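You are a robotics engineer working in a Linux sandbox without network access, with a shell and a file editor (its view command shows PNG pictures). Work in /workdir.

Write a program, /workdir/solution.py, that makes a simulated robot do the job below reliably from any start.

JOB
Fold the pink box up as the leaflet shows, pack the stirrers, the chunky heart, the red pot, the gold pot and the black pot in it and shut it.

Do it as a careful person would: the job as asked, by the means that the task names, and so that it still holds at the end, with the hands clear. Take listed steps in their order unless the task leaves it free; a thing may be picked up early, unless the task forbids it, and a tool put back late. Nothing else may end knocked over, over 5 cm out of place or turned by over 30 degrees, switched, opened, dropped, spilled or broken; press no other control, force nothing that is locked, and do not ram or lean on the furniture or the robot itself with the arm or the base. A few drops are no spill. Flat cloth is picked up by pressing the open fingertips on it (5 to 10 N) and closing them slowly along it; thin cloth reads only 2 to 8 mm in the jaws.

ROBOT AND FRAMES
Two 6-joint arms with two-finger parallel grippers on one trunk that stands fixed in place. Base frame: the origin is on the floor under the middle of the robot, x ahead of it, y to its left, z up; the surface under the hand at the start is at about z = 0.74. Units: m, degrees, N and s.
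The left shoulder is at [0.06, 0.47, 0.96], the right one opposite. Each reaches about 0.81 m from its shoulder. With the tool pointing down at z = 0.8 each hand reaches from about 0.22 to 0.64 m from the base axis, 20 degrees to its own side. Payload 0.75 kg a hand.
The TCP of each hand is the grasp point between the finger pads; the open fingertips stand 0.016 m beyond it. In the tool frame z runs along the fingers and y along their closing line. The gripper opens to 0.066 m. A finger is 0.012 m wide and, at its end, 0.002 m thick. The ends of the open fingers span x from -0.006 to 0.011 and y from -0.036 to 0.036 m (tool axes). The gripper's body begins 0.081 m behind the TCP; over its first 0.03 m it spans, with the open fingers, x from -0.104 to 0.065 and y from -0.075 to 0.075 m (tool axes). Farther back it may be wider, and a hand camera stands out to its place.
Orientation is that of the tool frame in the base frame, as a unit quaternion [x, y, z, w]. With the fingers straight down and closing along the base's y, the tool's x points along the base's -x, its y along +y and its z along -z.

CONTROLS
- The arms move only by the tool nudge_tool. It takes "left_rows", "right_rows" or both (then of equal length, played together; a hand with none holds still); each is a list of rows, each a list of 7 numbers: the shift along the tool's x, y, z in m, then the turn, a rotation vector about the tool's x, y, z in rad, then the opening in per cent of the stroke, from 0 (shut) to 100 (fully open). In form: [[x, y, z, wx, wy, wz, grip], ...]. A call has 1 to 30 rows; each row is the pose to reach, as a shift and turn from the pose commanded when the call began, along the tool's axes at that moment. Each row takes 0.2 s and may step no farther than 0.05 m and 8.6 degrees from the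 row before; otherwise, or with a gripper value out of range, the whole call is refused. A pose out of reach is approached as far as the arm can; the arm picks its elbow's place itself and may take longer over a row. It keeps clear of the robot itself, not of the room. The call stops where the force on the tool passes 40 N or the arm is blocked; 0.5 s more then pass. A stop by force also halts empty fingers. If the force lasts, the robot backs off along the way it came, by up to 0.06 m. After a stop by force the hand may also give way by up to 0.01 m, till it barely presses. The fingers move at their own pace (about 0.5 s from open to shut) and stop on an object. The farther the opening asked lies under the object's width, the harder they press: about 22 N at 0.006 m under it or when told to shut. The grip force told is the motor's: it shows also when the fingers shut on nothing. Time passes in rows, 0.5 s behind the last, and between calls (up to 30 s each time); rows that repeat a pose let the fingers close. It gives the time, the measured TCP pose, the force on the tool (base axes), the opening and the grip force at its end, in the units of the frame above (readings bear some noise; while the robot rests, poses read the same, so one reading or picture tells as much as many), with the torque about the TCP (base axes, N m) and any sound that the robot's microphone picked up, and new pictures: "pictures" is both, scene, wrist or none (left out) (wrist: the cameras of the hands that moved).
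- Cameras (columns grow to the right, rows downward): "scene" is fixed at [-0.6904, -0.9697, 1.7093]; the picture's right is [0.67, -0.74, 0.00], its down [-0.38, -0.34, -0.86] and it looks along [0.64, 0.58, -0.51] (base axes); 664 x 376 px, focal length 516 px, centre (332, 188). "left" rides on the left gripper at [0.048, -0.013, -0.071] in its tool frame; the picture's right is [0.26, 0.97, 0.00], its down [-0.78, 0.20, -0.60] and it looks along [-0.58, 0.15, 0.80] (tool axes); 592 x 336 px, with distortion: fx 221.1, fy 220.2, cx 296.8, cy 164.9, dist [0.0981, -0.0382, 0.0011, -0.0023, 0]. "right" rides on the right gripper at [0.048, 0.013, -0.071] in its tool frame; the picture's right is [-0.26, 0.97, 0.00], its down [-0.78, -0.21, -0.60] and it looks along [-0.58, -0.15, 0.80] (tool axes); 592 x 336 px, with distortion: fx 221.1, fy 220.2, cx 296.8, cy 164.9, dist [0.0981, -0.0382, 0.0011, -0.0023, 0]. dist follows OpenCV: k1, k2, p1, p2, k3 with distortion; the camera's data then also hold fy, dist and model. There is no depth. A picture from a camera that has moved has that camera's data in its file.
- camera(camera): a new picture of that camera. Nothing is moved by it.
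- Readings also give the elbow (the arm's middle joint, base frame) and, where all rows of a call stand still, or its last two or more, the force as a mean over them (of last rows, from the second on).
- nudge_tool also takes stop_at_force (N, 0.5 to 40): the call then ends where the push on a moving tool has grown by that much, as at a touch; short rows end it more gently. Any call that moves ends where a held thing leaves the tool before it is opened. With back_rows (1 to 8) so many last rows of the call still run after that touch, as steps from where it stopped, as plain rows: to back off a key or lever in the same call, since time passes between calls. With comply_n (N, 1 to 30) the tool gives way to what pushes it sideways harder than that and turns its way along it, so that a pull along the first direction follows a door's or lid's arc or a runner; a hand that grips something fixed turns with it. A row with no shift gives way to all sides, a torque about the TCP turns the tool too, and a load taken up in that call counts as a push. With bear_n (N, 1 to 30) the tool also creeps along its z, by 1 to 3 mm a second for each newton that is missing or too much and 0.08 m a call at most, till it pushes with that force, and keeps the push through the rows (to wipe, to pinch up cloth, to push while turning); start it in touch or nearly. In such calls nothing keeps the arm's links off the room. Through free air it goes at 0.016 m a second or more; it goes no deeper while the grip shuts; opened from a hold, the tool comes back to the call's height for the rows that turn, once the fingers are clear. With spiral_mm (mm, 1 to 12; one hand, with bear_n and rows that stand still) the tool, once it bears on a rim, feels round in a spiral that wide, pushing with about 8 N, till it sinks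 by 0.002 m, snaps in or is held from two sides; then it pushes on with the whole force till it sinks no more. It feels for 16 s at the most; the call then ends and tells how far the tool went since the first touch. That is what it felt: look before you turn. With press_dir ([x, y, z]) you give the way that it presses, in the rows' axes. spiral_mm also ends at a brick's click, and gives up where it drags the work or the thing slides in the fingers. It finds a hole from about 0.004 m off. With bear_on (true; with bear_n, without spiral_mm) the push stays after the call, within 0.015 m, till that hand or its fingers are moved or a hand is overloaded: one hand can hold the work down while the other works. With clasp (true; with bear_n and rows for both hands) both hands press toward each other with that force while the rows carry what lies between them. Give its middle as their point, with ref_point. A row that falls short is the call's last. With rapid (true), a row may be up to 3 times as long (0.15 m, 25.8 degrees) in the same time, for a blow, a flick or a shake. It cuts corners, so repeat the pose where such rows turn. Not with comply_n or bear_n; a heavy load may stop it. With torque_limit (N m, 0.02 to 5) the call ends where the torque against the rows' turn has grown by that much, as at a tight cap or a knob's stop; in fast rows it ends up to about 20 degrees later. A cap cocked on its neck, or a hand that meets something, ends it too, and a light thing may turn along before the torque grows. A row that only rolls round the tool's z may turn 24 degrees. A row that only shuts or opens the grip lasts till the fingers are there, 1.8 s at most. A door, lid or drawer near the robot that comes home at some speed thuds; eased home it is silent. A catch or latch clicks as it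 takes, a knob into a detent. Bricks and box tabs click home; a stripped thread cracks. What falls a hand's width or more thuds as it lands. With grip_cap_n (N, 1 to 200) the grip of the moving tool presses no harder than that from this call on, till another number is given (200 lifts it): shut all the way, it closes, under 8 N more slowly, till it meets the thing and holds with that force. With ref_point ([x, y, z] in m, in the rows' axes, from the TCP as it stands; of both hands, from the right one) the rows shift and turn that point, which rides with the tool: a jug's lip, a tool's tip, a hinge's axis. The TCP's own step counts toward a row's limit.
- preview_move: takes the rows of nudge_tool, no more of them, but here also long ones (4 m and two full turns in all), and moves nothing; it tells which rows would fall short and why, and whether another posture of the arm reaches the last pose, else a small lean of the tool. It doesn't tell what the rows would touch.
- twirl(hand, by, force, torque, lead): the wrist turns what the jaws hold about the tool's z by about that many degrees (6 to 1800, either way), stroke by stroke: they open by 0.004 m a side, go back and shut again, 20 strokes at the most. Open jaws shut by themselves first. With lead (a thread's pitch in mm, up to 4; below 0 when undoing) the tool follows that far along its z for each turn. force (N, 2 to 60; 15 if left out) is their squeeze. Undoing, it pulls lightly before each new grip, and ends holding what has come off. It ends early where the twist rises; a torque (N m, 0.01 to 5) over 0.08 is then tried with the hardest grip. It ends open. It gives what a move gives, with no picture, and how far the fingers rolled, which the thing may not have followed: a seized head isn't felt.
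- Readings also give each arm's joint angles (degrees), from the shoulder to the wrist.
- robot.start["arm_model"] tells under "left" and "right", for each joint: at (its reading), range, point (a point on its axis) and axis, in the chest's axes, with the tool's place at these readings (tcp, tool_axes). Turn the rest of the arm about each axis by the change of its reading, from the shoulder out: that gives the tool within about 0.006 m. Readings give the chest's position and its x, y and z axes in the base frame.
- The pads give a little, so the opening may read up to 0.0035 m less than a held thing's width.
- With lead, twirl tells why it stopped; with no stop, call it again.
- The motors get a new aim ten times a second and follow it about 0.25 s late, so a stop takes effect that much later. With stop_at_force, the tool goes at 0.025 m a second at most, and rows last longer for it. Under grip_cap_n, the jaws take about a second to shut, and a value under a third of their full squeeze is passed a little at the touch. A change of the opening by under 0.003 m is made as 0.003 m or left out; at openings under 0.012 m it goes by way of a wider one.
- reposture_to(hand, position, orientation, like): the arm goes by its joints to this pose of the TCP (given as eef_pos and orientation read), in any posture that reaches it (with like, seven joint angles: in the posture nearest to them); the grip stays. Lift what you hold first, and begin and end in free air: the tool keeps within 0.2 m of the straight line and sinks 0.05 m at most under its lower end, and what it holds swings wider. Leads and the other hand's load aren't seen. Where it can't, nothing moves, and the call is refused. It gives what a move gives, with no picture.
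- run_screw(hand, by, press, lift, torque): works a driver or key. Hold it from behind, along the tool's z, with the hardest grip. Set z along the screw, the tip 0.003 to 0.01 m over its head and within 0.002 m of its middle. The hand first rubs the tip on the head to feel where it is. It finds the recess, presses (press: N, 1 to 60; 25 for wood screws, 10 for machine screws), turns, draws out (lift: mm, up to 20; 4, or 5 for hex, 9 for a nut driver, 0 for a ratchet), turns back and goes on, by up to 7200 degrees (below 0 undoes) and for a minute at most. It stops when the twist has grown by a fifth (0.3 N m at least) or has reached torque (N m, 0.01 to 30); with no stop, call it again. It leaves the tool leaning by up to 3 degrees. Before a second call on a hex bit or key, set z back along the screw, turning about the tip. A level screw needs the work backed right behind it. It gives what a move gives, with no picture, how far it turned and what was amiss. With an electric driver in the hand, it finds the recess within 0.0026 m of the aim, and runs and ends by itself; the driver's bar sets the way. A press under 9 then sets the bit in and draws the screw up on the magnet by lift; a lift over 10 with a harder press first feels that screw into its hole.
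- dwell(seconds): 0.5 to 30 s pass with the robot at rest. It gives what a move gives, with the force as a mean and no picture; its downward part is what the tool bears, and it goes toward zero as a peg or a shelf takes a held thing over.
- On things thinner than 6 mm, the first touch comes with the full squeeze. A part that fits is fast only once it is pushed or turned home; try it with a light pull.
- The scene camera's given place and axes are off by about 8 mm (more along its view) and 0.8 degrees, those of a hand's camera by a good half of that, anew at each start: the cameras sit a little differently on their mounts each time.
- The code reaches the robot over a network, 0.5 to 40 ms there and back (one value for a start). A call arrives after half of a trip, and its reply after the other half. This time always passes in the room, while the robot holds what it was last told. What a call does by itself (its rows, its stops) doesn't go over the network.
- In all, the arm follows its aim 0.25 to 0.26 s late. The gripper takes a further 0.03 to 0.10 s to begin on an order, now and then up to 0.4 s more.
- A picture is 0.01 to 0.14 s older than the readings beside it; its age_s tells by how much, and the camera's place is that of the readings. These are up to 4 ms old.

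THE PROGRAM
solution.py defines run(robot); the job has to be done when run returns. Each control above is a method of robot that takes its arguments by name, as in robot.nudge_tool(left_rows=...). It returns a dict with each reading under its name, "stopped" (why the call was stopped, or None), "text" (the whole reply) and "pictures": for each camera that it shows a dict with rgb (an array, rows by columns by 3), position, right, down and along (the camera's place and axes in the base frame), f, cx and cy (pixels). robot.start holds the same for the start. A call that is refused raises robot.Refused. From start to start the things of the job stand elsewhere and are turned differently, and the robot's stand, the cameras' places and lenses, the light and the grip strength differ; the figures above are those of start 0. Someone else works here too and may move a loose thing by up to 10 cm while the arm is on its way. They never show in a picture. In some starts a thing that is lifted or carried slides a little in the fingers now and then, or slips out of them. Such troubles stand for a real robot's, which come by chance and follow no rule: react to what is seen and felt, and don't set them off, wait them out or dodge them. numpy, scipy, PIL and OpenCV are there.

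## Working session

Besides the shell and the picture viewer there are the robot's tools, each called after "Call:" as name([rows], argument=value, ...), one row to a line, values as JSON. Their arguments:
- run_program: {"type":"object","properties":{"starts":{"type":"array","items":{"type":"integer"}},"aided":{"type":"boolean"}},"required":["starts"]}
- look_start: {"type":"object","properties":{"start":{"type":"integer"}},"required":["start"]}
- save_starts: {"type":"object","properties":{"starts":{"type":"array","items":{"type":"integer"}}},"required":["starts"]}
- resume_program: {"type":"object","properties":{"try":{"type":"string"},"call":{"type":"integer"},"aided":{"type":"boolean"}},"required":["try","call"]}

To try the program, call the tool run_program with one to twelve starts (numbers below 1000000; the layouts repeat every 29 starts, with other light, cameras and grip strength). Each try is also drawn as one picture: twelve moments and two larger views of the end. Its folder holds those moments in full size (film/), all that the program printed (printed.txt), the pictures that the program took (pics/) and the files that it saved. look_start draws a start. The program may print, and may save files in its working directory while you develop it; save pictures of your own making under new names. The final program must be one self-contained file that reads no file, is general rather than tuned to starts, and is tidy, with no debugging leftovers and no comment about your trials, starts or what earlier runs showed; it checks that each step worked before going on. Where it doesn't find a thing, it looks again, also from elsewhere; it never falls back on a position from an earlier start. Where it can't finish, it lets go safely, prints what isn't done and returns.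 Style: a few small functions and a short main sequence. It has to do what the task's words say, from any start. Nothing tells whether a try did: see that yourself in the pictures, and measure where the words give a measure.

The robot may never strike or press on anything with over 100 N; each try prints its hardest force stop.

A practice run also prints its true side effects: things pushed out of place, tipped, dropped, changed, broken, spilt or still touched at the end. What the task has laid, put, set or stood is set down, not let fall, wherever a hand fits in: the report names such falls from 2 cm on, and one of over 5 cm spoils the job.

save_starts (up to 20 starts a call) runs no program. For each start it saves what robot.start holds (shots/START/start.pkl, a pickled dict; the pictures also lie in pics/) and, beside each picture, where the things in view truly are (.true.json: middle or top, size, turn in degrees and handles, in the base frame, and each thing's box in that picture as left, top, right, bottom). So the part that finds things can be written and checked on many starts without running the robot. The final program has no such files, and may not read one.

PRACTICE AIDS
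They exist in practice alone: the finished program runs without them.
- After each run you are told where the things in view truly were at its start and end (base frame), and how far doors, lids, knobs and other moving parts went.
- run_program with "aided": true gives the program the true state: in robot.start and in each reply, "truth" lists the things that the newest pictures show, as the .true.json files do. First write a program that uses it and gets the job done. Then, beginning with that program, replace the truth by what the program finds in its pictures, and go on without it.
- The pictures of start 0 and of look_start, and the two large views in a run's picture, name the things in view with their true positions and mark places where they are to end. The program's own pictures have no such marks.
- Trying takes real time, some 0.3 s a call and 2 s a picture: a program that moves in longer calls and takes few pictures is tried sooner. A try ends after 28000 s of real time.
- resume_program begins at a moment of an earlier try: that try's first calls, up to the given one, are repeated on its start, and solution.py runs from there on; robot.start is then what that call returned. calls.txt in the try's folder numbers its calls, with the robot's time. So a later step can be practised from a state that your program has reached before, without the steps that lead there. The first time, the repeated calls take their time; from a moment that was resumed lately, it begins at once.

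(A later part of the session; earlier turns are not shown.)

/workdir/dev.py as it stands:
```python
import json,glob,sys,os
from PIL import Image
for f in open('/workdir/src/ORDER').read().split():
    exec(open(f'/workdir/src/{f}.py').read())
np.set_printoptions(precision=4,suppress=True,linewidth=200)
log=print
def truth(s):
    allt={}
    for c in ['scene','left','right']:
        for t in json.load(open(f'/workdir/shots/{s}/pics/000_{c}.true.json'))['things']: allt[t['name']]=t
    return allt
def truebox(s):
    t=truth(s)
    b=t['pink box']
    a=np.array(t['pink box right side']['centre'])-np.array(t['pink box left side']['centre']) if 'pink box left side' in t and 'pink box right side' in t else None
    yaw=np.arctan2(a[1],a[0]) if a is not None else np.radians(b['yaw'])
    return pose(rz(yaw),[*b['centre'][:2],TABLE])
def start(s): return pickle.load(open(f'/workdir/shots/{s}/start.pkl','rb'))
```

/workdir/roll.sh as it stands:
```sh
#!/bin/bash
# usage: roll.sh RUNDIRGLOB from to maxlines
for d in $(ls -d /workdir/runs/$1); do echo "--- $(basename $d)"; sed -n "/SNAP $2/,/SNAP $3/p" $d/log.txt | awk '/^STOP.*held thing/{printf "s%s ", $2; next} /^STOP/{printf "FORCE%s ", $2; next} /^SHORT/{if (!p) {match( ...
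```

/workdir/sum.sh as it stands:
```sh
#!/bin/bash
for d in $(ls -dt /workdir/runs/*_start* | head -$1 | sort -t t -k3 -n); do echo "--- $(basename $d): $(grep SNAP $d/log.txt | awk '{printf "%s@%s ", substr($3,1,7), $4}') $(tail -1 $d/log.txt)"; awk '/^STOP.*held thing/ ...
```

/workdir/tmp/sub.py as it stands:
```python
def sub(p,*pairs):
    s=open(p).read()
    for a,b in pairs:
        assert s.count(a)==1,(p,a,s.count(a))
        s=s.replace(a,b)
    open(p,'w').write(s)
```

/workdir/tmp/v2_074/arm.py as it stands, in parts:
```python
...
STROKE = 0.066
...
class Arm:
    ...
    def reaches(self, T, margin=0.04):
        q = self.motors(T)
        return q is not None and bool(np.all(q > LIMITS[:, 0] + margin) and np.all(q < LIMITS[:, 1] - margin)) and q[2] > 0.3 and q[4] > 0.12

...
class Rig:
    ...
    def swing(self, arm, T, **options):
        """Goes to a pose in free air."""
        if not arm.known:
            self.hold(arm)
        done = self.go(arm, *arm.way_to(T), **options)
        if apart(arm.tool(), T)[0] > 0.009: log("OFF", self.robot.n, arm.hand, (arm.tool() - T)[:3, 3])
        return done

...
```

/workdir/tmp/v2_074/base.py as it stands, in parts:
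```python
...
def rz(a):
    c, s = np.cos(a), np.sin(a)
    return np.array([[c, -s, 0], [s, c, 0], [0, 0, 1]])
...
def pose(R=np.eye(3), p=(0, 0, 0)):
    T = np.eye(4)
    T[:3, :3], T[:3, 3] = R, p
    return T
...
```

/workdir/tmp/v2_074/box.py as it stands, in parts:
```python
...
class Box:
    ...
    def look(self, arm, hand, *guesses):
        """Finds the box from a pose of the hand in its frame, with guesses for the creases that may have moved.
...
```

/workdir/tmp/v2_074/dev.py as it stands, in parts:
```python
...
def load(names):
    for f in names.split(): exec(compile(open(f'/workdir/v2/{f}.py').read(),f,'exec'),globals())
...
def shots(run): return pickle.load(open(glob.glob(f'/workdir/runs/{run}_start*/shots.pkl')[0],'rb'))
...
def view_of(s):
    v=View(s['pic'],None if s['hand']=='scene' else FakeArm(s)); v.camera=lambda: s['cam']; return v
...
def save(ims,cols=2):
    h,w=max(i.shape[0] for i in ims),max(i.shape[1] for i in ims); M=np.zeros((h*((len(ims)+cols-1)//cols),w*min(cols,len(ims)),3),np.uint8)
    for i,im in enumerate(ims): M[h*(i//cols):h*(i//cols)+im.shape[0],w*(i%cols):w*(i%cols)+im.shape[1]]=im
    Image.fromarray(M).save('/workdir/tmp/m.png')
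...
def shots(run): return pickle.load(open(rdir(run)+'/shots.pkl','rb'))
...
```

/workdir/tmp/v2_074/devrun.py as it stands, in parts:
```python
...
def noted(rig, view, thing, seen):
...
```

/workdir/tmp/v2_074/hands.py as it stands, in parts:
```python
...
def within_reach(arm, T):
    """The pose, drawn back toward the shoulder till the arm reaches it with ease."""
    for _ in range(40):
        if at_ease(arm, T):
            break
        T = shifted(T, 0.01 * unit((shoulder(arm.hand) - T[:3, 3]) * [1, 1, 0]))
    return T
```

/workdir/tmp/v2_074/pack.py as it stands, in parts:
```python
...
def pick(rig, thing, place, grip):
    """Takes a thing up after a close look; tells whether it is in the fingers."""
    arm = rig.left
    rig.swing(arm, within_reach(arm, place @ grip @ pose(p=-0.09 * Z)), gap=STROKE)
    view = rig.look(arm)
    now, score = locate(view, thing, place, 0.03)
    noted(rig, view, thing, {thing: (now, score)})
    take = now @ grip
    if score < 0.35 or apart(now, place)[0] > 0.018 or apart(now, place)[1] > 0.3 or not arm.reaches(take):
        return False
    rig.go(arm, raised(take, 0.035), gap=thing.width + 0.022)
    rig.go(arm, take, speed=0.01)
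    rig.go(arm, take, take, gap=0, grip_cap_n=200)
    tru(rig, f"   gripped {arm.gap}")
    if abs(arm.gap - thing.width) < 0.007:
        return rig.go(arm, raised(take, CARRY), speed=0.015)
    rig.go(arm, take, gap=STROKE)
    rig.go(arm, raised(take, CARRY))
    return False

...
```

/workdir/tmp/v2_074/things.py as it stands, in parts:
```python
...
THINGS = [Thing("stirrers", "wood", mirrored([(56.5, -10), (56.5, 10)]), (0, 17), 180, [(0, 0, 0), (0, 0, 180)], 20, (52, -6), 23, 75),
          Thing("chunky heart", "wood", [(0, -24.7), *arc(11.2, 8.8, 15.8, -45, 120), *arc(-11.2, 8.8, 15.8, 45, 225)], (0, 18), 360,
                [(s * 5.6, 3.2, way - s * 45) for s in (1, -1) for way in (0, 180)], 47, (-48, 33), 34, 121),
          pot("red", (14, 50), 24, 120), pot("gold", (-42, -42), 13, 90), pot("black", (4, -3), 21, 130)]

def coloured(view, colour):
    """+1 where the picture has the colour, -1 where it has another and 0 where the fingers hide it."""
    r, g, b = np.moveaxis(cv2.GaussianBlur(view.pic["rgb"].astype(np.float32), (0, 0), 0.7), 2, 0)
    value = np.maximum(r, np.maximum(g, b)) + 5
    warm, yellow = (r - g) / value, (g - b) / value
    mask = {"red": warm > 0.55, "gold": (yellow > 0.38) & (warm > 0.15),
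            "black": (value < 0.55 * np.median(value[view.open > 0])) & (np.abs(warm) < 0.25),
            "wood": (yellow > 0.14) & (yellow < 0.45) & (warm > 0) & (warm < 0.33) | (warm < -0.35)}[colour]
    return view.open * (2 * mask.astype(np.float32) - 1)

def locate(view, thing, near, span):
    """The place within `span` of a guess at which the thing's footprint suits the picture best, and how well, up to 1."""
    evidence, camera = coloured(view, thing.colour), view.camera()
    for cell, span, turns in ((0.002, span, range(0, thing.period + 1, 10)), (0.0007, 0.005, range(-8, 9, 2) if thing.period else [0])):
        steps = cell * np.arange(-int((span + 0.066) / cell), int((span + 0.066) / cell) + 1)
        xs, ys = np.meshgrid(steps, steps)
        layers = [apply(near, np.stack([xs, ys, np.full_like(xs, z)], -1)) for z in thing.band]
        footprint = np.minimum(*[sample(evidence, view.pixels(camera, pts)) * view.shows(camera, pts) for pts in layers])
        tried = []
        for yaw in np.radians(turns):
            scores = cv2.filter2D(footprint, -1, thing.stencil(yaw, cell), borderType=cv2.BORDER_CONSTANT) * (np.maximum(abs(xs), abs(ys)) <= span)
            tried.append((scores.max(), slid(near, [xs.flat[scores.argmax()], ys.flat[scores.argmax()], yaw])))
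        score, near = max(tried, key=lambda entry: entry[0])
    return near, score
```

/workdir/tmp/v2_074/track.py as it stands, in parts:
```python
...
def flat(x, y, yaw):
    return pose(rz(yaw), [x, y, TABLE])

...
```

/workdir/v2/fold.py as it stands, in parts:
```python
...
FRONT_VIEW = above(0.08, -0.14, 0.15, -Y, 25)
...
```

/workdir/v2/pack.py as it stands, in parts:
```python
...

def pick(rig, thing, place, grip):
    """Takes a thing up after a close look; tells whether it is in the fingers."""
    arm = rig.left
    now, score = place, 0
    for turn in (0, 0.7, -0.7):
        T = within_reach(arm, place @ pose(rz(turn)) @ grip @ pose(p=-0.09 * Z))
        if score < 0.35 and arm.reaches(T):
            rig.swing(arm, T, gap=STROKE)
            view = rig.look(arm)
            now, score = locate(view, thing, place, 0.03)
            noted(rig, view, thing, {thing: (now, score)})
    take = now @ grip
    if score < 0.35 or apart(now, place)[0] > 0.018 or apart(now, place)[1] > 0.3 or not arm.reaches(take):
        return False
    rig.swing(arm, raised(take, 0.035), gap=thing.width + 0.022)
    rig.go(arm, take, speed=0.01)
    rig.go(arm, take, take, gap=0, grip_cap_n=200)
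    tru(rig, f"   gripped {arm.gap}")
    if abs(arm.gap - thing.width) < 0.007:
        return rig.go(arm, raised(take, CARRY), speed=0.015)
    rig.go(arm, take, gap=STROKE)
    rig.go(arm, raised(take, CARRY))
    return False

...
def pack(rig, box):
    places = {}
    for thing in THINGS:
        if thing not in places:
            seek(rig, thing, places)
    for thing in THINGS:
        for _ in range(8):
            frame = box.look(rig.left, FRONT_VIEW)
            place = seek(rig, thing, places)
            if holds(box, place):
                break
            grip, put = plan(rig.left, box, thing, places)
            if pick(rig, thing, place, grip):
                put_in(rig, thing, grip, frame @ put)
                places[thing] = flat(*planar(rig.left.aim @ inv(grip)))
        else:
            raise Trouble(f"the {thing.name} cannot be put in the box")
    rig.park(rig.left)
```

Call:
run_program(starts=[16,18,19,22,24,26,27,28], aided=true)

```text
start 16: the program ran to its end; ended at 1397 s after 711 calls; force stops 1, the hardest at 40 N; side effects: none; picture: runs/075_start16/film.png
truly, at the start (base frame, m): pink box middle [0.366, -0.132, 0.741], turned 168.0 degrees; stirrers middle [0.503, 0.084, 0.748], turned -69.0 degrees; pink box inside top [0.366, -0.134, 0.743], turned 168.0 degrees; chunky heart middle [0.359, 0.142, 0.749], turned 98.0 degrees; red pot middle [0.337, 0.29, 0.755], turned -30.0 degrees; gold pot middle [0.413, 0.312, 0.755], turned -179.0 degrees; black pot middle [0.47, 0.315, 0.755], turned 169.0 degrees; pink box front wall middle [0.39, -0.023, 0.741], turned to -0.0 degrees (shut 90.0, open 0.0); pink box wall top middle [0.396, 0.006, 0.741], turned to -0.0 degrees (shut 90.0, open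 0.0); pink box right front ear middle [0.27, 0.003, 0.741], turned to -0.0 degrees (shut 90.0, open 0.0); pink box right side middle [0.247, -0.107, 0.741], turned to 0.0 degrees (shut 90.0, open 0.0); pink box inner wall middle [0.402, 0.033, 0.741], turned to -0.0 degrees (shut 90.0, open 0.0); pink box left front ear middle [0.509, -0.048, 0.741], turned to -0.0 degrees (shut 90.0, open 0.0); pink box left side middle [0.486, -0.158, 0.741], turned to 0.0 degrees (shut 90.0, open 0.0); pink box back wall middle [0.343, -0.242, 0.741], turned to -0.0 degrees (shut 90.0, open 0.0); pink box right back ear middle [0.223, -0.216, 0.741], turned to 0.0 degrees (shut 90.0, open 0.0)
truly, at the end (base frame, m): pink box middle [0.375, -0.076, 0.741], turned 179.0 degrees; stirrers middle [0.33, -0.067, 0.751], turned -87.0 degrees; pink box inside top [0.375, -0.078, 0.743], turned 179.0 degrees; chunky heart middle [0.431, -0.114, 0.752], turned 163.0 degrees; red pot middle [0.337, 0.29, 0.755], turned -30.0 degrees; gold pot middle [0.413, 0.312, 0.755], turned -179.0 degrees; black pot middle [0.47, 0.315, 0.755], turned 169.0 degrees; pink box lid flap middle [0.369, -0.334, 0.889], turned to 58.1 degrees (shut 90.0, open 0.0); pink box right lid wing middle [0.278, -0.258, 0.838], turned to 89.0 degrees (shut 90.0, open 0.0); pink box lid middle [0.37, -0.269, 0.82], turned to -0.5 degrees (shut 90.0, open 0.0); pink box left lid wing middle [0.461, -0.263, 0.838], turned to 96.0 degrees (shut 90.0, open 0.0); pink box back wall middle [0.373, -0.183, 0.757], turned to 36.6 degrees (shut 90.0, open 0.0); pink box right back ear middle [0.305, -0.159, 0.767], turned to 87.4 degrees (shut 90.0, open 0.0); pink box left back ear middle [0.441, -0.163, 0.767], turned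 to 86.3 degrees (shut 90.0, open 0.0); pink box wall top middle [0.378, 0.008, 0.792], turned to 91.7 degrees (shut 90.0, open 0.0); pink box front wall middle [0.378, 0.011, 0.767], turned to 89.4 degrees (shut 90.0, open 0.0)
truly, parts that move: pink box front wall turns from 90 (shut) to 0 (open) degrees: -0 at the start, -1.2 to 90.9 on the way, 89.4 at the end; pink box wall top turns from 90 (shut) to 0 (open) degrees: -0 at the start, -0.1 to 92.3 on the way, 91.7 at the end; pink box right front ear turns from 90 (shut) to 0 (open) degrees: -0 at the start, -0 to 147.7 on the way, 89.6 at the end; pink box right side turns from 90 (shut) to 0 (open) degrees: 0 at the start, 0 to 127.5 on the way, 89.4 at the end; pink box inner wall turns from 90 (shut) to 0 (open) degrees: -0 at the start, -1 to 109.6 on the way, 87.5 at the end; pink box left front ear turns from 90 (shut) to 0 (open) degrees: -0 at the start, -11.7 to 146.7 on the way, 89.6 at the end; pink box left side turns from 90 (shut) to 0 (open) degrees: 0 at the start, 0 to 140.2 on the way, 89.4 at the end; pink box back wall turns from 90 (shut) to 0 (open) degrees: -0 at the start, -1.2 to 36.6 on the way, 36.6 at the end
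    step(rig, box)
    ~~~~^^^^^^^^^^
  File "solution.py", line 1261, in pack
    raise Trouble(f"the {thing.name} cannot be put in the box")
<run_path>.Trouble: the red pot cannot be put in the box

start 18: the program ran to its end; ended at 1461 s after 725 calls; force stops 0; side effects: none; picture: runs/075_start18/film.png
truly, at the start (base frame, m): pink box middle [0.412, -0.142, 0.741], turned -169.0 degrees; stirrers middle [0.283, 0.28, 0.748], turned -72.0 degrees; pink box inside top [0.412, -0.144, 0.743], turned -169.0 degrees; chunky heart middle [0.376, 0.243, 0.749], turned -104.0 degrees; red pot middle [0.318, 0.14, 0.755], turned -164.0 degrees; gold pot middle [0.58, 0.227, 0.755], turned 98.0 degrees; black pot middle [0.396, 0.155, 0.755], turned -22.0 degrees; pink box right front ear middle [0.271, -0.054, 0.741], turned to -0.0 degrees (shut 90.0, open 0.0); pink box front wall middle [0.391, -0.032, 0.741], turned to -0.0 degrees (shut 90.0, open 0.0); pink box wall top middle [0.386, -0.003, 0.741], turned to -0.0 degrees (shut 90.0, open 0.0); pink box inner wall middle [0.381, 0.024, 0.741], turned to -0.0 degrees (shut 90.0, open 0.0); pink box right side middle [0.292, -0.165, 0.741], turned to 0.0 degrees (shut 90.0, open 0.0); pink box left front ear middle [0.511, -0.009, 0.741], turned to -0.0 degrees (shut 90.0, open 0.0); pink box right back ear middle [0.312, -0.274, 0.741], turned to 0.0 degrees (shut 90.0, open 0.0); pink box left side middle [0.532, -0.12, 0.741], turned to 0.0 degrees (shut 90.0, open 0.0); pink box back wall middle [0.432, -0.253, 0.741], turned to -0.0 degrees (shut 90.0, open 0.0)
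truly, at the end (base frame, m): pink box back wall middle [0.378, -0.15, 0.767], turned to 87.7 degrees (shut 90.0, open 0.0); pink box lid middle [0.377, -0.069, 0.789], turned to 94.6 degrees (shut 90.0, open 0.0); pink box wall top middle [0.377, 0.022, 0.793], turned to 89.7 degrees (shut 90.0, open 0.0); pink box right lid wing middle [0.285, -0.067, 0.769], turned to 89.4 degrees (shut 90.0, open 0.0); pink box right side middle [0.281, -0.063, 0.767], turned to 89.7 degrees (shut 90.0, open 0.0); pink box front wall middle [0.377, 0.025, 0.767], turned to 89.4 degrees (shut 90.0, open 0.0); pink box inner wall middle [0.377, 0.018, 0.767], turned to 89.5 degrees (shut 90.0, open 0.0); pink box left side middle [0.474, -0.061, 0.767], turned to 89.7 degrees (shut 90.0, open 0.0)
truly, parts that move: pink box right front ear turns from 90 (shut) to 0 (open) degrees: -0 at the start, -1.7 to 147.7 on the way, 89.6 at the end; pink box front wall turns from 90 (shut) to 0 (open) degrees: -0 at the start, -2.3 to 90.8 on the way, 89.4 at the end; pink box wall top turns from 90 (shut) to 0 (open) degrees: -0 at the start, -0.2 to 93.4 on the way, 89.7 at the end; pink box inner wall turns from 90 (shut) to 0 (open) degrees: -0 at the start, -0.9 to 110.1 on the way, 89.5 at the end; pink box right side turns from 90 (shut) to 0 (open) degrees: 0 at the start, 0 to 137.9 on the way, 89.7 at the end; pink box left front ear turns from 90 (shut) to 0 (open) degrees: -0 at the start, -14.2 to 146.6 on the way, 89.6 at the end; pink box right back ear turns from 90 (shut) to 0 (open) degrees: 0 at the start, -1.8 to 148.2 on the way, 89.5 at the end; pink box left side turns from 90 (shut) to 0 (open) degrees: 0 at the start, 0 to 141.4 on the way, 89.7 at the end
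ended

start 19: the program ran to its end; ended at 1458 s after 723 calls; force stops 1, the hardest at 40 N; side effects: none; picture: runs/075_start19/film.png
truly, at the start (base frame, m): pink box middle [0.397, -0.094, 0.741], turned 152.0 degrees; stirrers middle [0.526, 0.321, 0.748], turned 136.0 degrees; pink box inside top [0.396, -0.095, 0.743], turned 152.0 degrees; chunky heart middle [0.501, 0.216, 0.749], turned -38.0 degrees; red pot middle [0.421, 0.242, 0.755], turned 65.0 degrees; gold pot middle [0.396, 0.324, 0.755], turned -111.0 degrees; black pot middle [0.333, 0.239, 0.755], turned -169.0 degrees; pink box right side middle [0.289, -0.037, 0.741], turned to 0.0 degrees (shut 90.0, open 0.0); pink box right front ear middle [0.341, 0.063, 0.741], turned to -0.0 degrees (shut 90.0, open 0.0); pink box right back ear middle [0.237, -0.136, 0.741], turned to 0.0 degrees (shut 90.0, open 0.0); pink box front wall middle [0.449, 0.005, 0.741], turned to -0.0 degrees (shut 90.0, open 0.0); pink box wall top middle [0.463, 0.031, 0.741], turned to -0.0 degrees (shut 90.0, open 0.0); pink box inner wall middle [0.476, 0.056, 0.741], turned to -0.0 degrees (shut 90.0, open 0.0); pink box back wall middle [0.344, -0.193, 0.741], turned to -0.0 degrees (shut 90.0, open 0.0); pink box right lid wing middle [0.194, -0.238, 0.741], turned to 0.0 degrees (shut 90.0, open 0.0); pink box left side middle [0.505, -0.151, 0.741], turned to 0.0 degrees (shut 90.0, open 0.0)
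truly, at the end (base frame, m): pink box back wall middle [0.37, -0.159, 0.767], turned to 87.6 degrees (shut 90.0, open 0.0); pink box lid middle [0.371, -0.079, 0.789], turned to 94.7 degrees (shut 90.0, open 0.0); pink box right lid wing middle [0.278, -0.075, 0.769], turned to 88.0 degrees (shut 90.0, open 0.0); pink box wall top middle [0.372, 0.012, 0.793], turned to 89.5 degrees (shut 90.0, open 0.0); pink box right side middle [0.274, -0.07, 0.767], turned to 89.7 degrees (shut 90.0, open 0.0); pink box front wall middle [0.372, 0.015, 0.767], turned to 89.4 degrees (shut 90.0, open 0.0); pink box inner wall middle [0.372, 0.008, 0.767], turned to 89.7 degrees (shut 90.0, open 0.0); pink box left side middle [0.467, -0.073, 0.767], turned to 89.7 degrees (shut 90.0, open 0.0)
truly, parts that move: pink box right side turns from 90 (shut) to 0 (open) degrees: 0 at the start, 0 to 134.5 on the way, 89.7 at the end; pink box right front ear turns from 90 (shut) to 0 (open) degrees: -0 at the start, -1.4 to 147.2 on the way, 89.6 at the end; pink box right back ear turns from 90 (shut) to 0 (open) degrees: 0 at the start, -1.4 to 147.7 on the way, 89.5 at the end; pink box front wall turns from 90 (shut) to 0 (open) degrees: -0 at the start, -1 to 95.9 on the way, 89.4 at the end; pink box wall top turns from 90 (shut) to 0 (open) degrees: -0 at the start, -0.1 to 93.2 on the way, 89.5 at the end; pink box inner wall turns from 90 (shut) to 0 (open) degrees: -0 at the start, -1.4 to 109.5 on the way, 89.7 at the end; pink box back wall turns from 90 (shut) to 0 (open) degrees: -0 at the start, -2 to 90.5 on the way, 87.6 at the end; pink box right lid wing turns from 90 (shut) to 0 (open) degrees: 0 at the start, 0 to 151 on the way, 88 at the end
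ended

start 22: the program ran to its end; ended at 1580 s after 802 calls; force stops 1, the hardest at 40 N; side effects: none; picture: runs/075_start22/film.png
truly, at the start (base frame, m): pink box middle [0.432, -0.062, 0.741], turned -177.0 degrees; stirrers middle [0.599, 0.216, 0.748], turned 51.0 degrees; pink box inside top [0.432, -0.064, 0.743], turned -177.0 degrees; chunky heart middle [0.286, 0.36, 0.749], turned -172.0 degrees; red pot middle [0.298, 0.287, 0.755], turned 29.0 degrees; gold pot middle [0.418, 0.201, 0.755], turned 38.0 degrees; black pot middle [0.494, 0.382, 0.755], turned -77.0 degrees; pink box right front ear middle [0.304, 0.044, 0.741], turned to -0.0 degrees (shut 90.0, open 0.0); pink box right side middle [0.31, -0.069, 0.741], turned to 0.0 degrees (shut 90.0, open 0.0); pink box front wall middle [0.425, 0.05, 0.741], turned to -0.0 degrees (shut 90.0, open 0.0); pink box wall top middle [0.424, 0.079, 0.741], turned to -0.0 degrees (shut 90.0, open 0.0); pink box right back ear middle [0.316, -0.18, 0.741], turned to 0.0 degrees (shut 90.0, open 0.0); pink box inner wall middle [0.422, 0.107, 0.741], turned to -0.0 degrees (shut 90.0, open 0.0); pink box back wall middle [0.438, -0.174, 0.741], turned to -0.0 degrees (shut 90.0, open 0.0); pink box left front ear middle [0.547, 0.057, 0.741], turned to -0.0 degrees (shut 90.0, open 0.0); pink box left side middle [0.554, -0.055, 0.741], turned to 0.0 degrees (shut 90.0, open 0.0)
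truly, at the end (base frame, m): pink box back wall middle [0.378, -0.157, 0.767], turned to 87.7 degrees (shut 90.0, open 0.0); pink box lid middle [0.377, -0.077, 0.789], turned to 94.6 degrees (shut 90.0, open 0.0); pink box right lid wing middle [0.284, -0.076, 0.769], turned to 89.4 degrees (shut 90.0, open 0.0); pink box wall top middle [0.375, 0.014, 0.793], turned to 84.6 degrees (shut 90.0, open 0.0); pink box right side middle [0.28, -0.071, 0.767], turned to 89.7 degrees (shut 90.0, open 0.0); pink box front wall middle [0.375, 0.017, 0.767], turned to 89.5 degrees (shut 90.0, open 0.0); pink box inner wall middle [0.375, 0.01, 0.768], turned to 94.5 degrees (shut 90.0, open 0.0); pink box left side middle [0.473, -0.068, 0.767], turned to 89.7 degrees (shut 90.0, open 0.0)
truly, parts that move: pink box right front ear turns from 90 (shut) to 0 (open) degrees: -0 at the start, -0.3 to 147.7 on the way, 89.6 at the end; pink box right side turns from 90 (shut) to 0 (open) degrees: 0 at the start, 0 to 128.4 on the way, 89.7 at the end; pink box front wall turns from 90 (shut) to 0 (open) degrees: -0 at the start, -1.3 to 90.9 on the way, 89.5 at the end; pink box wall top turns from 90 (shut) to 0 (open) degrees: -0 at the start, -0.1 to 88.4 on the way, 84.6 at the end; pink box right back ear turns from 90 (shut) to 0 (open) degrees: 0 at the start, -0.1 to 148.1 on the way, 89.7 at the end; pink box inner wall turns from 90 (shut) to 0 (open) degrees: -0 at the start, -0.9 to 124 on the way, 94.5 at the end; pink box back wall turns from 90 (shut) to 0 (open) degrees: -0 at the start, -2.4 to 90.5 on the way, 87.7 at the end; pink box left front ear turns from 90 (shut) to 0 (open) degrees: -0 at the start, -4.2 to 145.4 on the way, 89.6 at the end
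ended

start 24: the program ran to its end; ended at 1474 s after 741 calls; force stops 1, the hardest at 40 N; side effects: none; picture: runs/075_start24/film.png
truly, at the start (base frame, m): pink box middle [0.445, -0.126, 0.741], turned 177.0 degrees; stirrers middle [0.348, 0.21, 0.748], turned 32.0 degrees; pink box inside top [0.445, -0.128, 0.743], turned 177.0 degrees; chunky heart middle [0.381, 0.343, 0.749], turned -120.0 degrees; red pot middle [0.495, 0.247, 0.755], turned -8.0 degrees; gold pot middle [0.567, 0.196, 0.755], turned 80.0 degrees; black pot middle [0.467, 0.134, 0.755], turned -113.0 degrees; pink box right side middle [0.323, -0.12, 0.741], turned to 0.0 degrees (shut 90.0, open 0.0); pink box right front ear middle [0.329, -0.008, 0.741], turned to -0.0 degrees (shut 90.0, open 0.0); pink box right back ear middle [0.318, -0.232, 0.741], turned to 0.0 degrees (shut 90.0, open 0.0); pink box front wall middle [0.451, -0.014, 0.741], turned to -0.0 degrees (shut 90.0, open 0.0); pink box wall top middle [0.452, 0.015, 0.741], turned to -0.0 degrees (shut 90.0, open 0.0); pink box back wall middle [0.44, -0.238, 0.741], turned to -0.0 degrees (shut 90.0, open 0.0); pink box inner wall middle [0.453, 0.044, 0.741], turned to -0.0 degrees (shut 90.0, open 0.0); pink box left side middle [0.567, -0.132, 0.741], turned to 0.0 degrees (shut 90.0, open 0.0); pink box right lid wing middle [0.323, -0.343, 0.741], turned to 0.0 degrees (shut 90.0, open 0.0)
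truly, at the end (base frame, m): pink box back wall middle [0.371, -0.155, 0.767], turned to 87.7 degrees (shut 90.0, open 0.0); pink box wall top middle [0.372, 0.016, 0.793], turned to 89.8 degrees (shut 90.0, open 0.0); pink box lid middle [0.371, -0.074, 0.789], turned to 94.6 degrees (shut 90.0, open 0.0); pink box right lid wing middle [0.279, -0.071, 0.769], turned to 90.0 degrees (shut 90.0, open 0.0); pink box front wall middle [0.372, 0.019, 0.767], turned to 89.5 degrees (shut 90.0, open 0.0); pink box right side middle [0.275, -0.067, 0.767], turned to 89.7 degrees (shut 90.0, open 0.0); pink box inner wall middle [0.372, 0.012, 0.767], turned to 89.7 degrees (shut 90.0, open 0.0); pink box left side middle [0.468, -0.068, 0.767], turned to 89.7 degrees (shut 90.0, open 0.0)
truly, parts that move: pink box right side turns from 90 (shut) to 0 (open) degrees: 0 at the start, 0 to 130.2 on the way, 89.7 at the end; pink box right front ear turns from 90 (shut) to 0 (open) degrees: -0 at the start, -0.5 to 147.3 on the way, 89.6 at the end; pink box right back ear turns from 90 (shut) to 0 (open) degrees: 0 at the start, 0 to 147.8 on the way, 89.5 at the end; pink box front wall turns from 90 (shut) to 0 (open) degrees: -0 at the start, -1 to 95.9 on the way, 89.5 at the end; pink box wall top turns from 90 (shut) to 0 (open) degrees: -0 at the start, -0.1 to 93.1 on the way, 89.8 at the end; pink box back wall turns from 90 (shut) to 0 (open) degrees: -0 at the start, -1.5 to 90.5 on the way, 87.7 at the end; pink box inner wall turns from 90 (shut) to 0 (open) degrees: -0 at the start, -1.4 to 109.8 on the way, 89.7 at the end; pink box left side turns from 90 (shut) to 0 (open) degrees: 0 at the start, 0 to 139.5 on the way, 89.7 at the end
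ended

start 26: the program ran to its end; ended at 1481 s after 736 calls; force stops 1, the hardest at 40 N; side effects: none; picture: runs/075_start26/film.png
truly, at the start (base frame, m): pink box middle [0.392, -0.074, 0.741], turned -164.0 degrees; stirrers middle [0.555, 0.223, 0.748], turned -125.0 degrees; pink box inside top [0.393, -0.075, 0.743], turned -164.0 degrees; chunky heart middle [0.59, 0.353, 0.749], turned 159.0 degrees; red pot middle [0.455, 0.277, 0.755], turned 61.0 degrees; gold pot middle [0.353, 0.39, 0.755], turned -25.0 degrees; black pot middle [0.3, 0.181, 0.755], turned 94.0 degrees; pink box right front ear middle [0.244, 0.001, 0.741], turned to -0.0 degrees (shut 90.0, open 0.0); pink box front wall middle [0.362, 0.034, 0.741], turned to -0.0 degrees (shut 90.0, open 0.0); pink box wall top middle [0.354, 0.062, 0.741], turned to -0.0 degrees (shut 90.0, open 0.0); pink box inner wall middle [0.346, 0.089, 0.741], turned to -0.0 degrees (shut 90.0, open 0.0); pink box right side middle [0.275, -0.107, 0.741], turned to 0.0 degrees (shut 90.0, open 0.0); pink box left front ear middle [0.479, 0.068, 0.741], turned to -0.0 degrees (shut 90.0, open 0.0); pink box right back ear middle [0.306, -0.215, 0.741], turned to 0.0 degrees (shut 90.0, open 0.0); pink box left side middle [0.51, -0.04, 0.741], turned to 0.0 degrees (shut 90.0, open 0.0); pink box back wall middle [0.423, -0.182, 0.741], turned to -0.0 degrees (shut 90.0, open 0.0)
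truly, at the end (base frame, m): pink box middle [0.372, -0.066, 0.741], turned -180.0 degrees; pink box back wall middle [0.372, -0.154, 0.767], turned to 87.7 degrees (shut 90.0, open 0.0); pink box lid middle [0.372, -0.073, 0.789], turned to 94.6 degrees (shut 90.0, open 0.0); pink box wall top middle [0.372, 0.018, 0.793], turned to 88.5 degrees (shut 90.0, open 0.0); pink box right lid wing middle [0.28, -0.071, 0.769], turned to 89.8 degrees (shut 90.0, open 0.0); pink box right side middle [0.275, -0.066, 0.767], turned to 89.7 degrees (shut 90.0, open 0.0); pink box front wall middle [0.372, 0.021, 0.767], turned to 89.4 degrees (shut 90.0, open 0.0); pink box inner wall middle [0.372, 0.014, 0.768], turned to 90.7 degrees (shut 90.0, open 0.0); pink box left side middle [0.469, -0.066, 0.767], turned to 89.7 degrees (shut 90.0, open 0.0)
truly, parts that move: pink box right front ear turns from 90 (shut) to 0 (open) degrees: -0 at the start, -0.6 to 148.3 on the way, 89.6 at the end; pink box front wall turns from 90 (shut) to 0 (open) degrees: -0 at the start, -1.9 to 94 on the way, 89.4 at the end; pink box wall top turns from 90 (shut) to 0 (open) degrees: -0 at the start, -0.1 to 91.9 on the way, 88.5 at the end; pink box inner wall turns from 90 (shut) to 0 (open) degrees: -0 at the start, -0.7 to 110.3 on the way, 90.7 at the end; pink box right side turns from 90 (shut) to 0 (open) degrees: 0 at the start, 0 to 131 on the way, 89.7 at the end; pink box left front ear turns from 90 (shut) to 0 (open) degrees: -0 at the start, -17.2 to 145.1 on the way, 89.6 at the end; pink box right back ear turns from 90 (shut) to 0 (open) degrees: 0 at the start, -0.7 to 148.9 on the way, 89.5 at the end; pink box left side turns from 90 (shut) to 0 (open) degrees: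 0 at the start, 0 to 142.3 on the way, 89.7 at the end
ended

start 27: the program ran to its end; ended at 1473 s after 721 calls; force stops 1, the hardest at 40 N; side effects: none; picture: runs/075_start27/film.png
truly, at the start (base frame, m): pink box middle [0.392, -0.148, 0.741], turned 147.0 degrees; stirrers middle [0.327, 0.296, 0.748], turned -102.0 degrees; pink box inside top [0.391, -0.149, 0.743], turned 147.0 degrees; chunky heart middle [0.308, 0.107, 0.749], turned 110.0 degrees; red pot middle [0.441, 0.251, 0.755], turned -84.0 degrees; gold pot middle [0.506, 0.173, 0.755], turned -167.0 degrees; black pot middle [0.389, 0.18, 0.755], turned 131.0 degrees; pink box right side middle [0.29, -0.081, 0.741], turned to 0.0 degrees (shut 90.0, open 0.0); pink box right front ear middle [0.351, 0.013, 0.741], turned to -0.0 degrees (shut 90.0, open 0.0); pink box front wall middle [0.454, -0.054, 0.741], turned to -0.0 degrees (shut 90.0, open 0.0); pink box wall top middle [0.469, -0.03, 0.741], turned to -0.0 degrees (shut 90.0, open 0.0); pink box inner wall middle [0.485, -0.006, 0.741], turned to -0.0 degrees (shut 90.0, open 0.0); pink box right back ear middle [0.229, -0.175, 0.741], turned to 0.0 degrees (shut 90.0, open 0.0); pink box back wall middle [0.331, -0.242, 0.741], turned to -0.0 degrees (shut 90.0, open 0.0); pink box left side middle [0.494, -0.215, 0.741], turned to 0.0 degrees (shut 90.0, open 0.0); pink box left front ear middle [0.556, -0.12, 0.741], turned to -0.0 degrees (shut 90.0, open 0.0)
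truly, at the end (base frame, m): pink box back wall middle [0.374, -0.157, 0.767], turned to 87.7 degrees (shut 90.0, open 0.0); pink box lid middle [0.374, -0.076, 0.789], turned to 94.6 degrees (shut 90.0, open 0.0); pink box wall top middle [0.373, 0.015, 0.793], turned to 90.0 degrees (shut 90.0, open 0.0); pink box right lid wing middle [0.282, -0.074, 0.769], turned to 90.7 degrees (shut 90.0, open 0.0); pink box right side middle [0.277, -0.069, 0.767], turned to 89.7 degrees (shut 90.0, open 0.0); pink box front wall middle [0.373, 0.018, 0.767], turned to 89.4 degrees (shut 90.0, open 0.0); pink box inner wall middle [0.373, 0.011, 0.767], turned to 89.2 degrees (shut 90.0, open 0.0); pink box left side middle [0.47, -0.068, 0.767], turned to 89.7 degrees (shut 90.0, open 0.0)
truly, parts that move: pink box right side turns from 90 (shut) to 0 (open) degrees: 0 at the start, 0 to 134.6 on the way, 89.7 at the end; pink box right front ear turns from 90 (shut) to 0 (open) degrees: -0 at the start, -0.7 to 147.7 on the way, 89.6 at the end; pink box front wall turns from 90 (shut) to 0 (open) degrees: -0 at the start, -1.3 to 93.4 on the way, 89.4 at the end; pink box wall top turns from 90 (shut) to 0 (open) degrees: -0 at the start, -0.1 to 94.2 on the way, 90 at the end; pink box inner wall turns from 90 (shut) to 0 (open) degrees: -0 at the start, -1 to 109.6 on the way, 89.2 at the end; pink box right back ear turns from 90 (shut) to 0 (open) degrees: 0 at the start, -0.7 to 148.5 on the way, 89.5 at the end; pink box back wall turns from 90 (shut) to 0 (open) degrees: -0 at the start, -0.5 to 90.5 on the way, 87.7 at the end; pink box left side turns from 90 (shut) to 0 (open) degrees: 0 at the start, 0 to 140.9 on the way, 89.7 at the end
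ended

start 28: the program ran to its end; ended at 1455 s after 721 calls; force stops 0; side effects: none; picture: runs/075_start28/film.png
truly, at the start (base frame, m): pink box middle [0.439, -0.119, 0.741], turned -170.0 degrees; stirrers middle [0.624, 0.24, 0.748], turned -56.0 degrees; pink box inside top [0.439, -0.121, 0.743], turned -170.0 degrees; chunky heart middle [0.537, 0.172, 0.749], turned 75.0 degrees; red pot middle [0.303, 0.234, 0.755], turned -9.0 degrees; gold pot middle [0.391, 0.181, 0.755], turned -136.0 degrees; black pot middle [0.487, 0.267, 0.755], turned -178.0 degrees; pink box right front ear middle [0.3, -0.029, 0.741], turned to -0.0 degrees (shut 90.0, open 0.0); pink box right side middle [0.318, -0.14, 0.741], turned to 0.0 degrees (shut 90.0, open 0.0); pink box inner wall middle [0.41, 0.048, 0.741], turned to -0.0 degrees (shut 90.0, open 0.0); pink box front wall middle [0.42, -0.008, 0.741], turned to -0.0 degrees (shut 90.0, open 0.0); pink box wall top middle [0.415, 0.02, 0.741], turned to -0.0 degrees (shut 90.0, open 0.0); pink box right back ear middle [0.337, -0.25, 0.741], turned to 0.0 degrees (shut 90.0, open 0.0); pink box left front ear middle [0.54, 0.012, 0.741], turned to -0.0 degrees (shut 90.0, open 0.0); pink box back wall middle [0.457, -0.23, 0.741], turned to -0.0 degrees (shut 90.0, open 0.0); pink box left side middle [0.559, -0.099, 0.741], turned to 0.0 degrees (shut 90.0, open 0.0)
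truly, at the end (base frame, m): pink box back wall middle [0.382, -0.158, 0.767], turned to 87.7 degrees (shut 90.0, open 0.0); pink box lid middle [0.381, -0.078, 0.789], turned to 94.6 degrees (shut 90.0, open 0.0); pink box wall top middle [0.381, 0.013, 0.793], turned to 88.8 degrees (shut 90.0, open 0.0); pink box right lid wing middle [0.289, -0.075, 0.769], turned to 90.2 degrees (shut 90.0, open 0.0); pink box right side middle [0.285, -0.071, 0.767], turned to 89.7 degrees (shut 90.0, open 0.0); pink box front wall middle [0.381, 0.016, 0.767], turned to 89.4 degrees (shut 90.0, open 0.0); pink box inner wall middle [0.381, 0.009, 0.768], turned to 90.4 degrees (shut 90.0, open 0.0); pink box left side middle [0.478, -0.07, 0.767], turned to 89.7 degrees (shut 90.0, open 0.0)
truly, parts that move: pink box right front ear turns from 90 (shut) to 0 (open) degrees: -0 at the start, -1.4 to 147 on the way, 89.6 at the end; pink box right side turns from 90 (shut) to 0 (open) degrees: 0 at the start, 0 to 131.7 on the way, 89.7 at the end; pink box inner wall turns from 90 (shut) to 0 (open) degrees: -0 at the start, -1.3 to 109.8 on the way, 90.4 at the end; pink box front wall turns from 90 (shut) to 0 (open) degrees: -0 at the start, -2.1 to 90.7 on the way, 89.4 at the end; pink box wall top turns from 90 (shut) to 0 (open) degrees: -0 at the start, -0.1 to 92.3 on the way, 88.8 at the end; pink box right back ear turns from 90 (shut) to 0 (open) degrees: 0 at the start, -1.4 to 148 on the way, 89.5 at the end; pink box left front ear turns from 90 (shut) to 0 (open) degrees: -0 at the start, -10.9 to 145 on the way, 89.6 at the end; pink box back wall turns from 90 (shut) to 0 (open) degrees: -0 at the start, -0.4 to 90.5 on the way, 87.7 at the end
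ended
```

```bash
cd /workdir && cp -r v2 tmp/v2_075
./sum.sh 8 | cut -c1-170 | grep -v '^$'; ./roll.sh 075_start16 pack shut 60 | grep -v "^ *File\|~~" | sed -n '21,27p' | cut -c1-110; cat > tmp/a2.py <<'EOF'
exec(open('v2/dev.py').read())
S=shots('075s16'); idx=[i for i,s in enumerate(S) if s['tag']=='thing red pot'][1:5]; print(idx)
save([cv2.resize(S[i]['pic']['rgb'],None,fx=.7,fy=.7) for i in idx],4)
EOF
python3 tmp/a2.py
```

```text
--- 075_start16: raise_s@28 fold_ea@211 raise_f@275 roll_in@310 crease_@369 raise_b@578 pack@599  real 781 cpu 90
FORCE107 s341 s467 
<run_path>.Trouble: the red pot cannot be put in the box
--- 075_start18: raise_s@28 fold_ea@190 raise_f@254 roll_in@289 crease_@344 raise_b@555 pack@576 shut@690 end@725  real 781 cpu 85
--- 075_start19: raise_s@28 fold_ea@206 raise_f@270 roll_in@305 crease_@387 raise_b@566 pack@587 shut@688 end@723  real 780 cpu 86
s41 s161 s336 s362 FORCE489 
--- 075_start22: raise_s@28 fold_ea@244 raise_f@308 roll_in@343 crease_@435 raise_b@634 pack@656 shut@767 end@802  real 843 cpu 85
s165 s166 s182 s183 s199 s200 s374 s379 FORCE410 s602 
--- 075_start24: raise_s@28 fold_ea@201 raise_f@265 roll_in@316 crease_@375 raise_b@582 pack@603 shut@706 end@741  real 791 cpu 88
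s347 FORCE459 
--- 075_start26: raise_s@28 fold_ea@191 raise_f@255 roll_in@290 crease_@353 raise_b@560 pack@581 shut@701 end@736  real 782 cpu 88
FORCE43 s322 s326 
--- 075_start27: raise_s@28 fold_ea@176 raise_f@240 roll_in@275 crease_@336 raise_b@554 pack@575 shut@686 end@721  real 789 cpu 90
s306 s377 s378 FORCE421 
--- 075_start28: raise_s@28 fold_ea@191 raise_f@255 roll_in@290 crease_@345 raise_b@559 pack@580 shut@686 end@721  real 788 cpu 88
s41 
[647] #68 chun 0.87 [431 -112] (([0, 2]), 0)
[649] #69l 0.65 [374 -74 179] [-1 2 0] 
[651] #70 red 0.91 [334 294] (([-3, 4]), 0)
[653] #71 red 0.06 [338 295] (([1, 5]), 0)
[655] #72 red 0.32 [337 294] (([0, 4]), 0)
[657] #73l 0.68 [374 -74 179] [-1 2 0] 
[659] #74 red 0.91 [334 294] (([-3, 4]), 0)
[71, 72, 74, 75]
```

View /workdir/tmp/m.png

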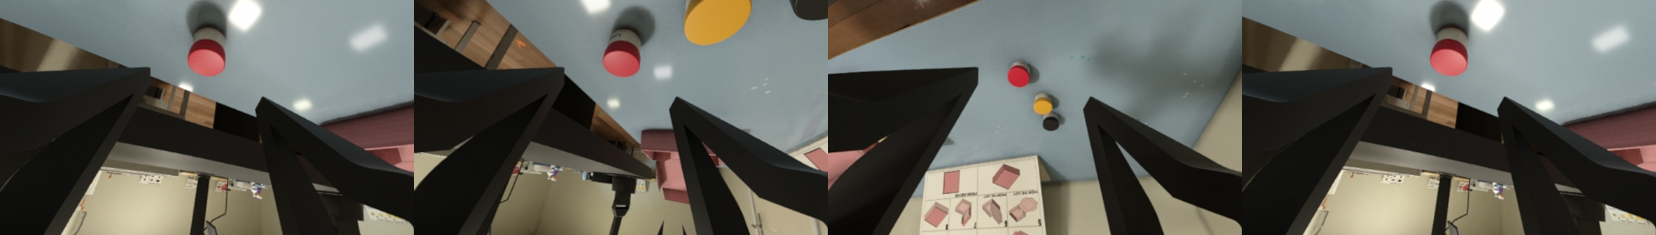

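```bash
cd /workdir && python3 - <<'EOF'
exec(open('tmp/sub.py').read())
sub('v2/things.py',
('''def coloured(view, colour):
    """+1 where the picture has the colour, -1 where it has another and 0 where the fingers hide it."""
''','''def coloured(view, colour, vivid):
    """+1 where the picture has the colour, at least so vivid, -1 where it has another and 0 where the fingers hide it."""
'''),
('''"red": warm > 0.55, "gold": (yellow > 0.38) & (warm > 0.15),''','''"red": warm > 0.55 * vivid, "gold": (yellow > 0.38 * vivid) & (warm > 0.15 * vivid),'''),
('(value < 0.55 * np.median','(value * vivid < 0.55 * np.median'),
('(yellow > 0.14) &','(yellow > 0.14 * vivid) &'),
('def locate(view, thing, near, span):','def locate(view, thing, near, span, vivid=1.0):'),
('coloured(view, thing.colour), view','coloured(view, thing.colour, vivid), view'))
sub('v2/pack.py',
('''    now, score = place, 0
    for turn in (0, 0.7, -0.7):
        T = within_reach(arm, place @ pose(rz(turn)) @ grip @ pose(p=-0.09 * Z))
        if score < 0.35 and arm.reaches(T):
            rig.swing(arm, T, gap=STROKE)
            view = rig.look(arm)
            now, score = locate(view, thing, place, 0.03)
            noted(rig, view, thing, {thing: (now, score)})
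''','''    rig.swing(arm, within_reach(arm, place @ grip @ pose(p=-0.09 * Z)), gap=STROKE)
    view = rig.look(arm)
    now, score = max((locate(view, thing, place, 0.03, vivid) for vivid in (1, 0.65)), key=lambda found: found[1])
    noted(rig, view, thing, {thing: (now, score)})
    if score < 0.45 and trusted:
        now, score = place, 1
'''),
('if score < 0.35 or apart','if score < 0.45 or apart'),
('''def pick(rig, thing, place, grip):
    """Takes a thing up after a close look; tells whether it is in the fingers."""''','''def pick(rig, thing, place, grip, trusted):
    """Takes a thing up after a close look, which may fail if its place is trusted; tells whether it is in the fingers."""'''),
('''        for _ in range(8):
            frame = box.look(rig.left, FRONT_VIEW)
''','''        for attempt in range(8):
            frame = box.look(rig.left, FRONT_VIEW)
'''),
('pick(rig, thing, place, grip):\n                put_in','pick(rig, thing, place, grip, attempt > 1):\n                put_in'))
EOF
cat > tmp/a4.py <<'EOF'
exec(open('v2/dev.py').read())
import collections
res=collections.defaultdict(list)
for d in sorted(glob.glob('runs/07[345]_*')):
    S=pickle.load(open(d+'/shots.pkl','rb'))
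    for s in S:
        if not s['tag'].startswith('thing'): continue
        t=next(t for t in THINGS if t.name==s['tag'][6:]); x=s['truth'][t.name]
        if np.linalg.norm(s['cam'][:3,3]-x['centre'])>0.23: continue
        v=view_of(s); near=flat(x['centre'][0]+0.004,x['centre'][1]-0.003,0); o=[]
        for k in (1,0.65):
            T,sc=locate(v,t,near,0.03,k); o.append((sc,T[:2,3]))
        res[t.name].append((o[0][0],o[1][0],np.linalg.norm(o[0][1]-o[1][1])*1e3,np.linalg.norm(max(o,key=lambda a:a[0])[1]-x['centre'][:2])*1e3))
for k,r in res.items():
    r=np.array(r); print(k,len(r),'strict',np.sort(r[:,0])[:4].round(2),'best',np.sort(r[:,:2].max(1))[:4].round(2),'lax wins',(r[:,1]>r[:,0]).sum(),'diff',np.sort(r[r[:,1]>r[:,0],2])[-3:].round(1),'err',np.sort(r[:,3])[-3:].round(1))
EOF
python3 tmp/a4.py; ./roll.sh 075_start22 roll_inner crease_lid 44 | grep -v "^\[[0-9]*\] #" | cut -c1-105 | sed -n '3,40p'
```

```text
stirrers 16 strict [0.66 0.66 0.69 0.69] best [0.66 0.67 0.69 0.7 ] lax wins 9 diff [2.3 2.7 2.8] err [ 9.5 10.9 12.9]
chunky heart 17 strict [0.83 0.86 0.87 0.88] best [0.83 0.86 0.91 0.92] lax wins 5 diff [0.7 0.7 1. ] err [ 9.7 10.7 11.5]
red pot 40 strict [0.01 0.05 0.06 0.06] best [0.91 0.92 0.92 0.92] lax wins 29 diff [1.8 2.  2.5] err [10.6 10.9 12.1]
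gold pot 14 strict [0.53 0.62 0.75 0.9 ] best [0.92 0.93 0.93 0.93] lax wins 7 diff [0.7 0.7 1.3] err [11.2 11.3 11.3]
black pot 14 strict [0.72 0.82 0.82 0.85] best [0.72 0.82 0.82 0.85] lax wins 0 diff [] err [ 8.8 10.9 12.4]
[365] roll (-14, 94) [-16 92] 0.0598 0.1 [-8 9.9 2.1] FW=75 IW=2 WT=14 
[368] roll (33, 76) [31 78] 0.0595 0.0 [-9.8 14.1 5 ] FW=91 IW=12 LFE=97 RFE=99 WT=41 
[370] roll (34, 50) [31 47] 0.0458 2.1 [-2.6 4.5 8.8] IW=75 LFE=93 LS=83 RFE=91 
[372] roll (33, 33) [34 27] 0.0417 1.9 [-1.8 3.9 7.9] IW=99 LFE=90 
s374 s379 [383] roll (15, 13) [17 12] 0.0178 3.8 [-3.2 1 2.9] IW=122 LS=87 WT=45 
[385] pinched 0.0083 [-0.0657 -0.0813 0.0131] WT=59 t1
[390] loose FW90 WT55 IW121 LS88 RS88 t 0 L [-66 -89 12] 11.7 4.1 R [81.6 -80.4 61.6] 4.3
[393] pressed FW90 WT56 IW120 LS88 RS88 t 1 L [-66 -88 13] 11.4 3.0 R [84.9 -69 40.7] 21.4
[394] closed FW90 WT59 IW120 LS88 RS88 t 1 L [-66 -88 14] 8.3 18.0 R [85.4 -68.6 40.6] 21.2
[396] again FW90 WT59 IW120 LS88 RS88 t 1 L [-65 -87 14] 8.3 17.9 R [85.4 -69.1 40 ] 18.1
[397] open FW90 WT55 IW119 LS88 RS88 t 1 L [-65 -86 15] 14.7 0.6 R [85.7 -68.7 40 ] 18.7
[399] loose FW90 WT55 IW119 LS88 RS88 t 1 L [-67 -88 14] 13.4 1.8 R [83.2 -77.4 56.6] -4.7
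[402] pressed FW90 WT55 IW119 LS88 RS88 t 1 L [-67 -88 15] 13.5 2.5 R [85.1 -70.4 41 ] 20.4
[403] closed FW90 WT59 IW121 LS88 RS88 t 1 L [-67 -87 15] 8.3 19.2 R [85.2 -70 40.9] 19.7
[405] again FW90 WT59 IW120 LS88 RS88 t 1 L [-67 -87 15] 8.3 18.8 R [84.8 -69.5 40.3] 19.1
[406] open FW90 WT54 IW120 LS88 RS88 t 1 L [-67 -87 15] 12.9 2.9 R [85 -69.1 40.3] 20.0
[408] loose FW90 WT54 IW120 LS88 RS88 t 1 L [-67 -87 16] 12.7 2.8 R [83.6 -79 57.7] -6.0
FORCE410 [413] pressed FW90 WT58 IW116 LS88 RS88 t 2 L [-66 -86 19] 12.6 2.2 R [84.5 -66.5 37.9] 13.1
[414] closed FW90 WT60 IW120 LS88 RS88 t 2 L [-67 -83 19] 8.5 12.5 R [84.5 -66.2 37.8] 14.0
[416] again FW90 WT60 IW120 LS88 RS88 t 2 L [-66 -82 19] 8.5 12.3 R [84.7 -66.3 38 ] 11.9
[417] open FW90 WT56 IW117 LS88 RS88 t 1 L [-66 -83 18] 14.0 1.8 R [84.8 -65.8 38 ] 11.0
[419] loose FW90 WT56 IW120 LS88 RS88 t 0 L [-66 -84 17] 11.8 3.1 R [79.1 -80.9 61.6] -4.7
[422] pressed FW91 WT69 IW108 LS88 RS88 t 0 L [-67 -84 16] 14.0 0.0 R [79.5 -80 56.1] 26.3
[423] closed FW90 WT71 IW109 LS88 RS89 t 0 L [-67 -83 15] 8.5 23.9 R [79.5 -79.6 55.9] 26.4
[425] again FW90 WT72 IW108 LS88 RS89 t 0 L [-67 -83 15] 8.5 24.2 R [79.4 -79.2 55.5] 27.7
HEARD 426 click, click
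[426] open FW91 WT82 IW97 LS89 RS89 t 0 L [-66 -84 15] 14.4 0.2 R [79.9 -78 54.8] 25.6
[428] free FW91 WT88 IW92 LS89 RS89 t 0 L [-66 -85 12] 20.4 0.0 R [80.1 -77.6 54 ] 30.1
== SNAP crease_lid 435
```

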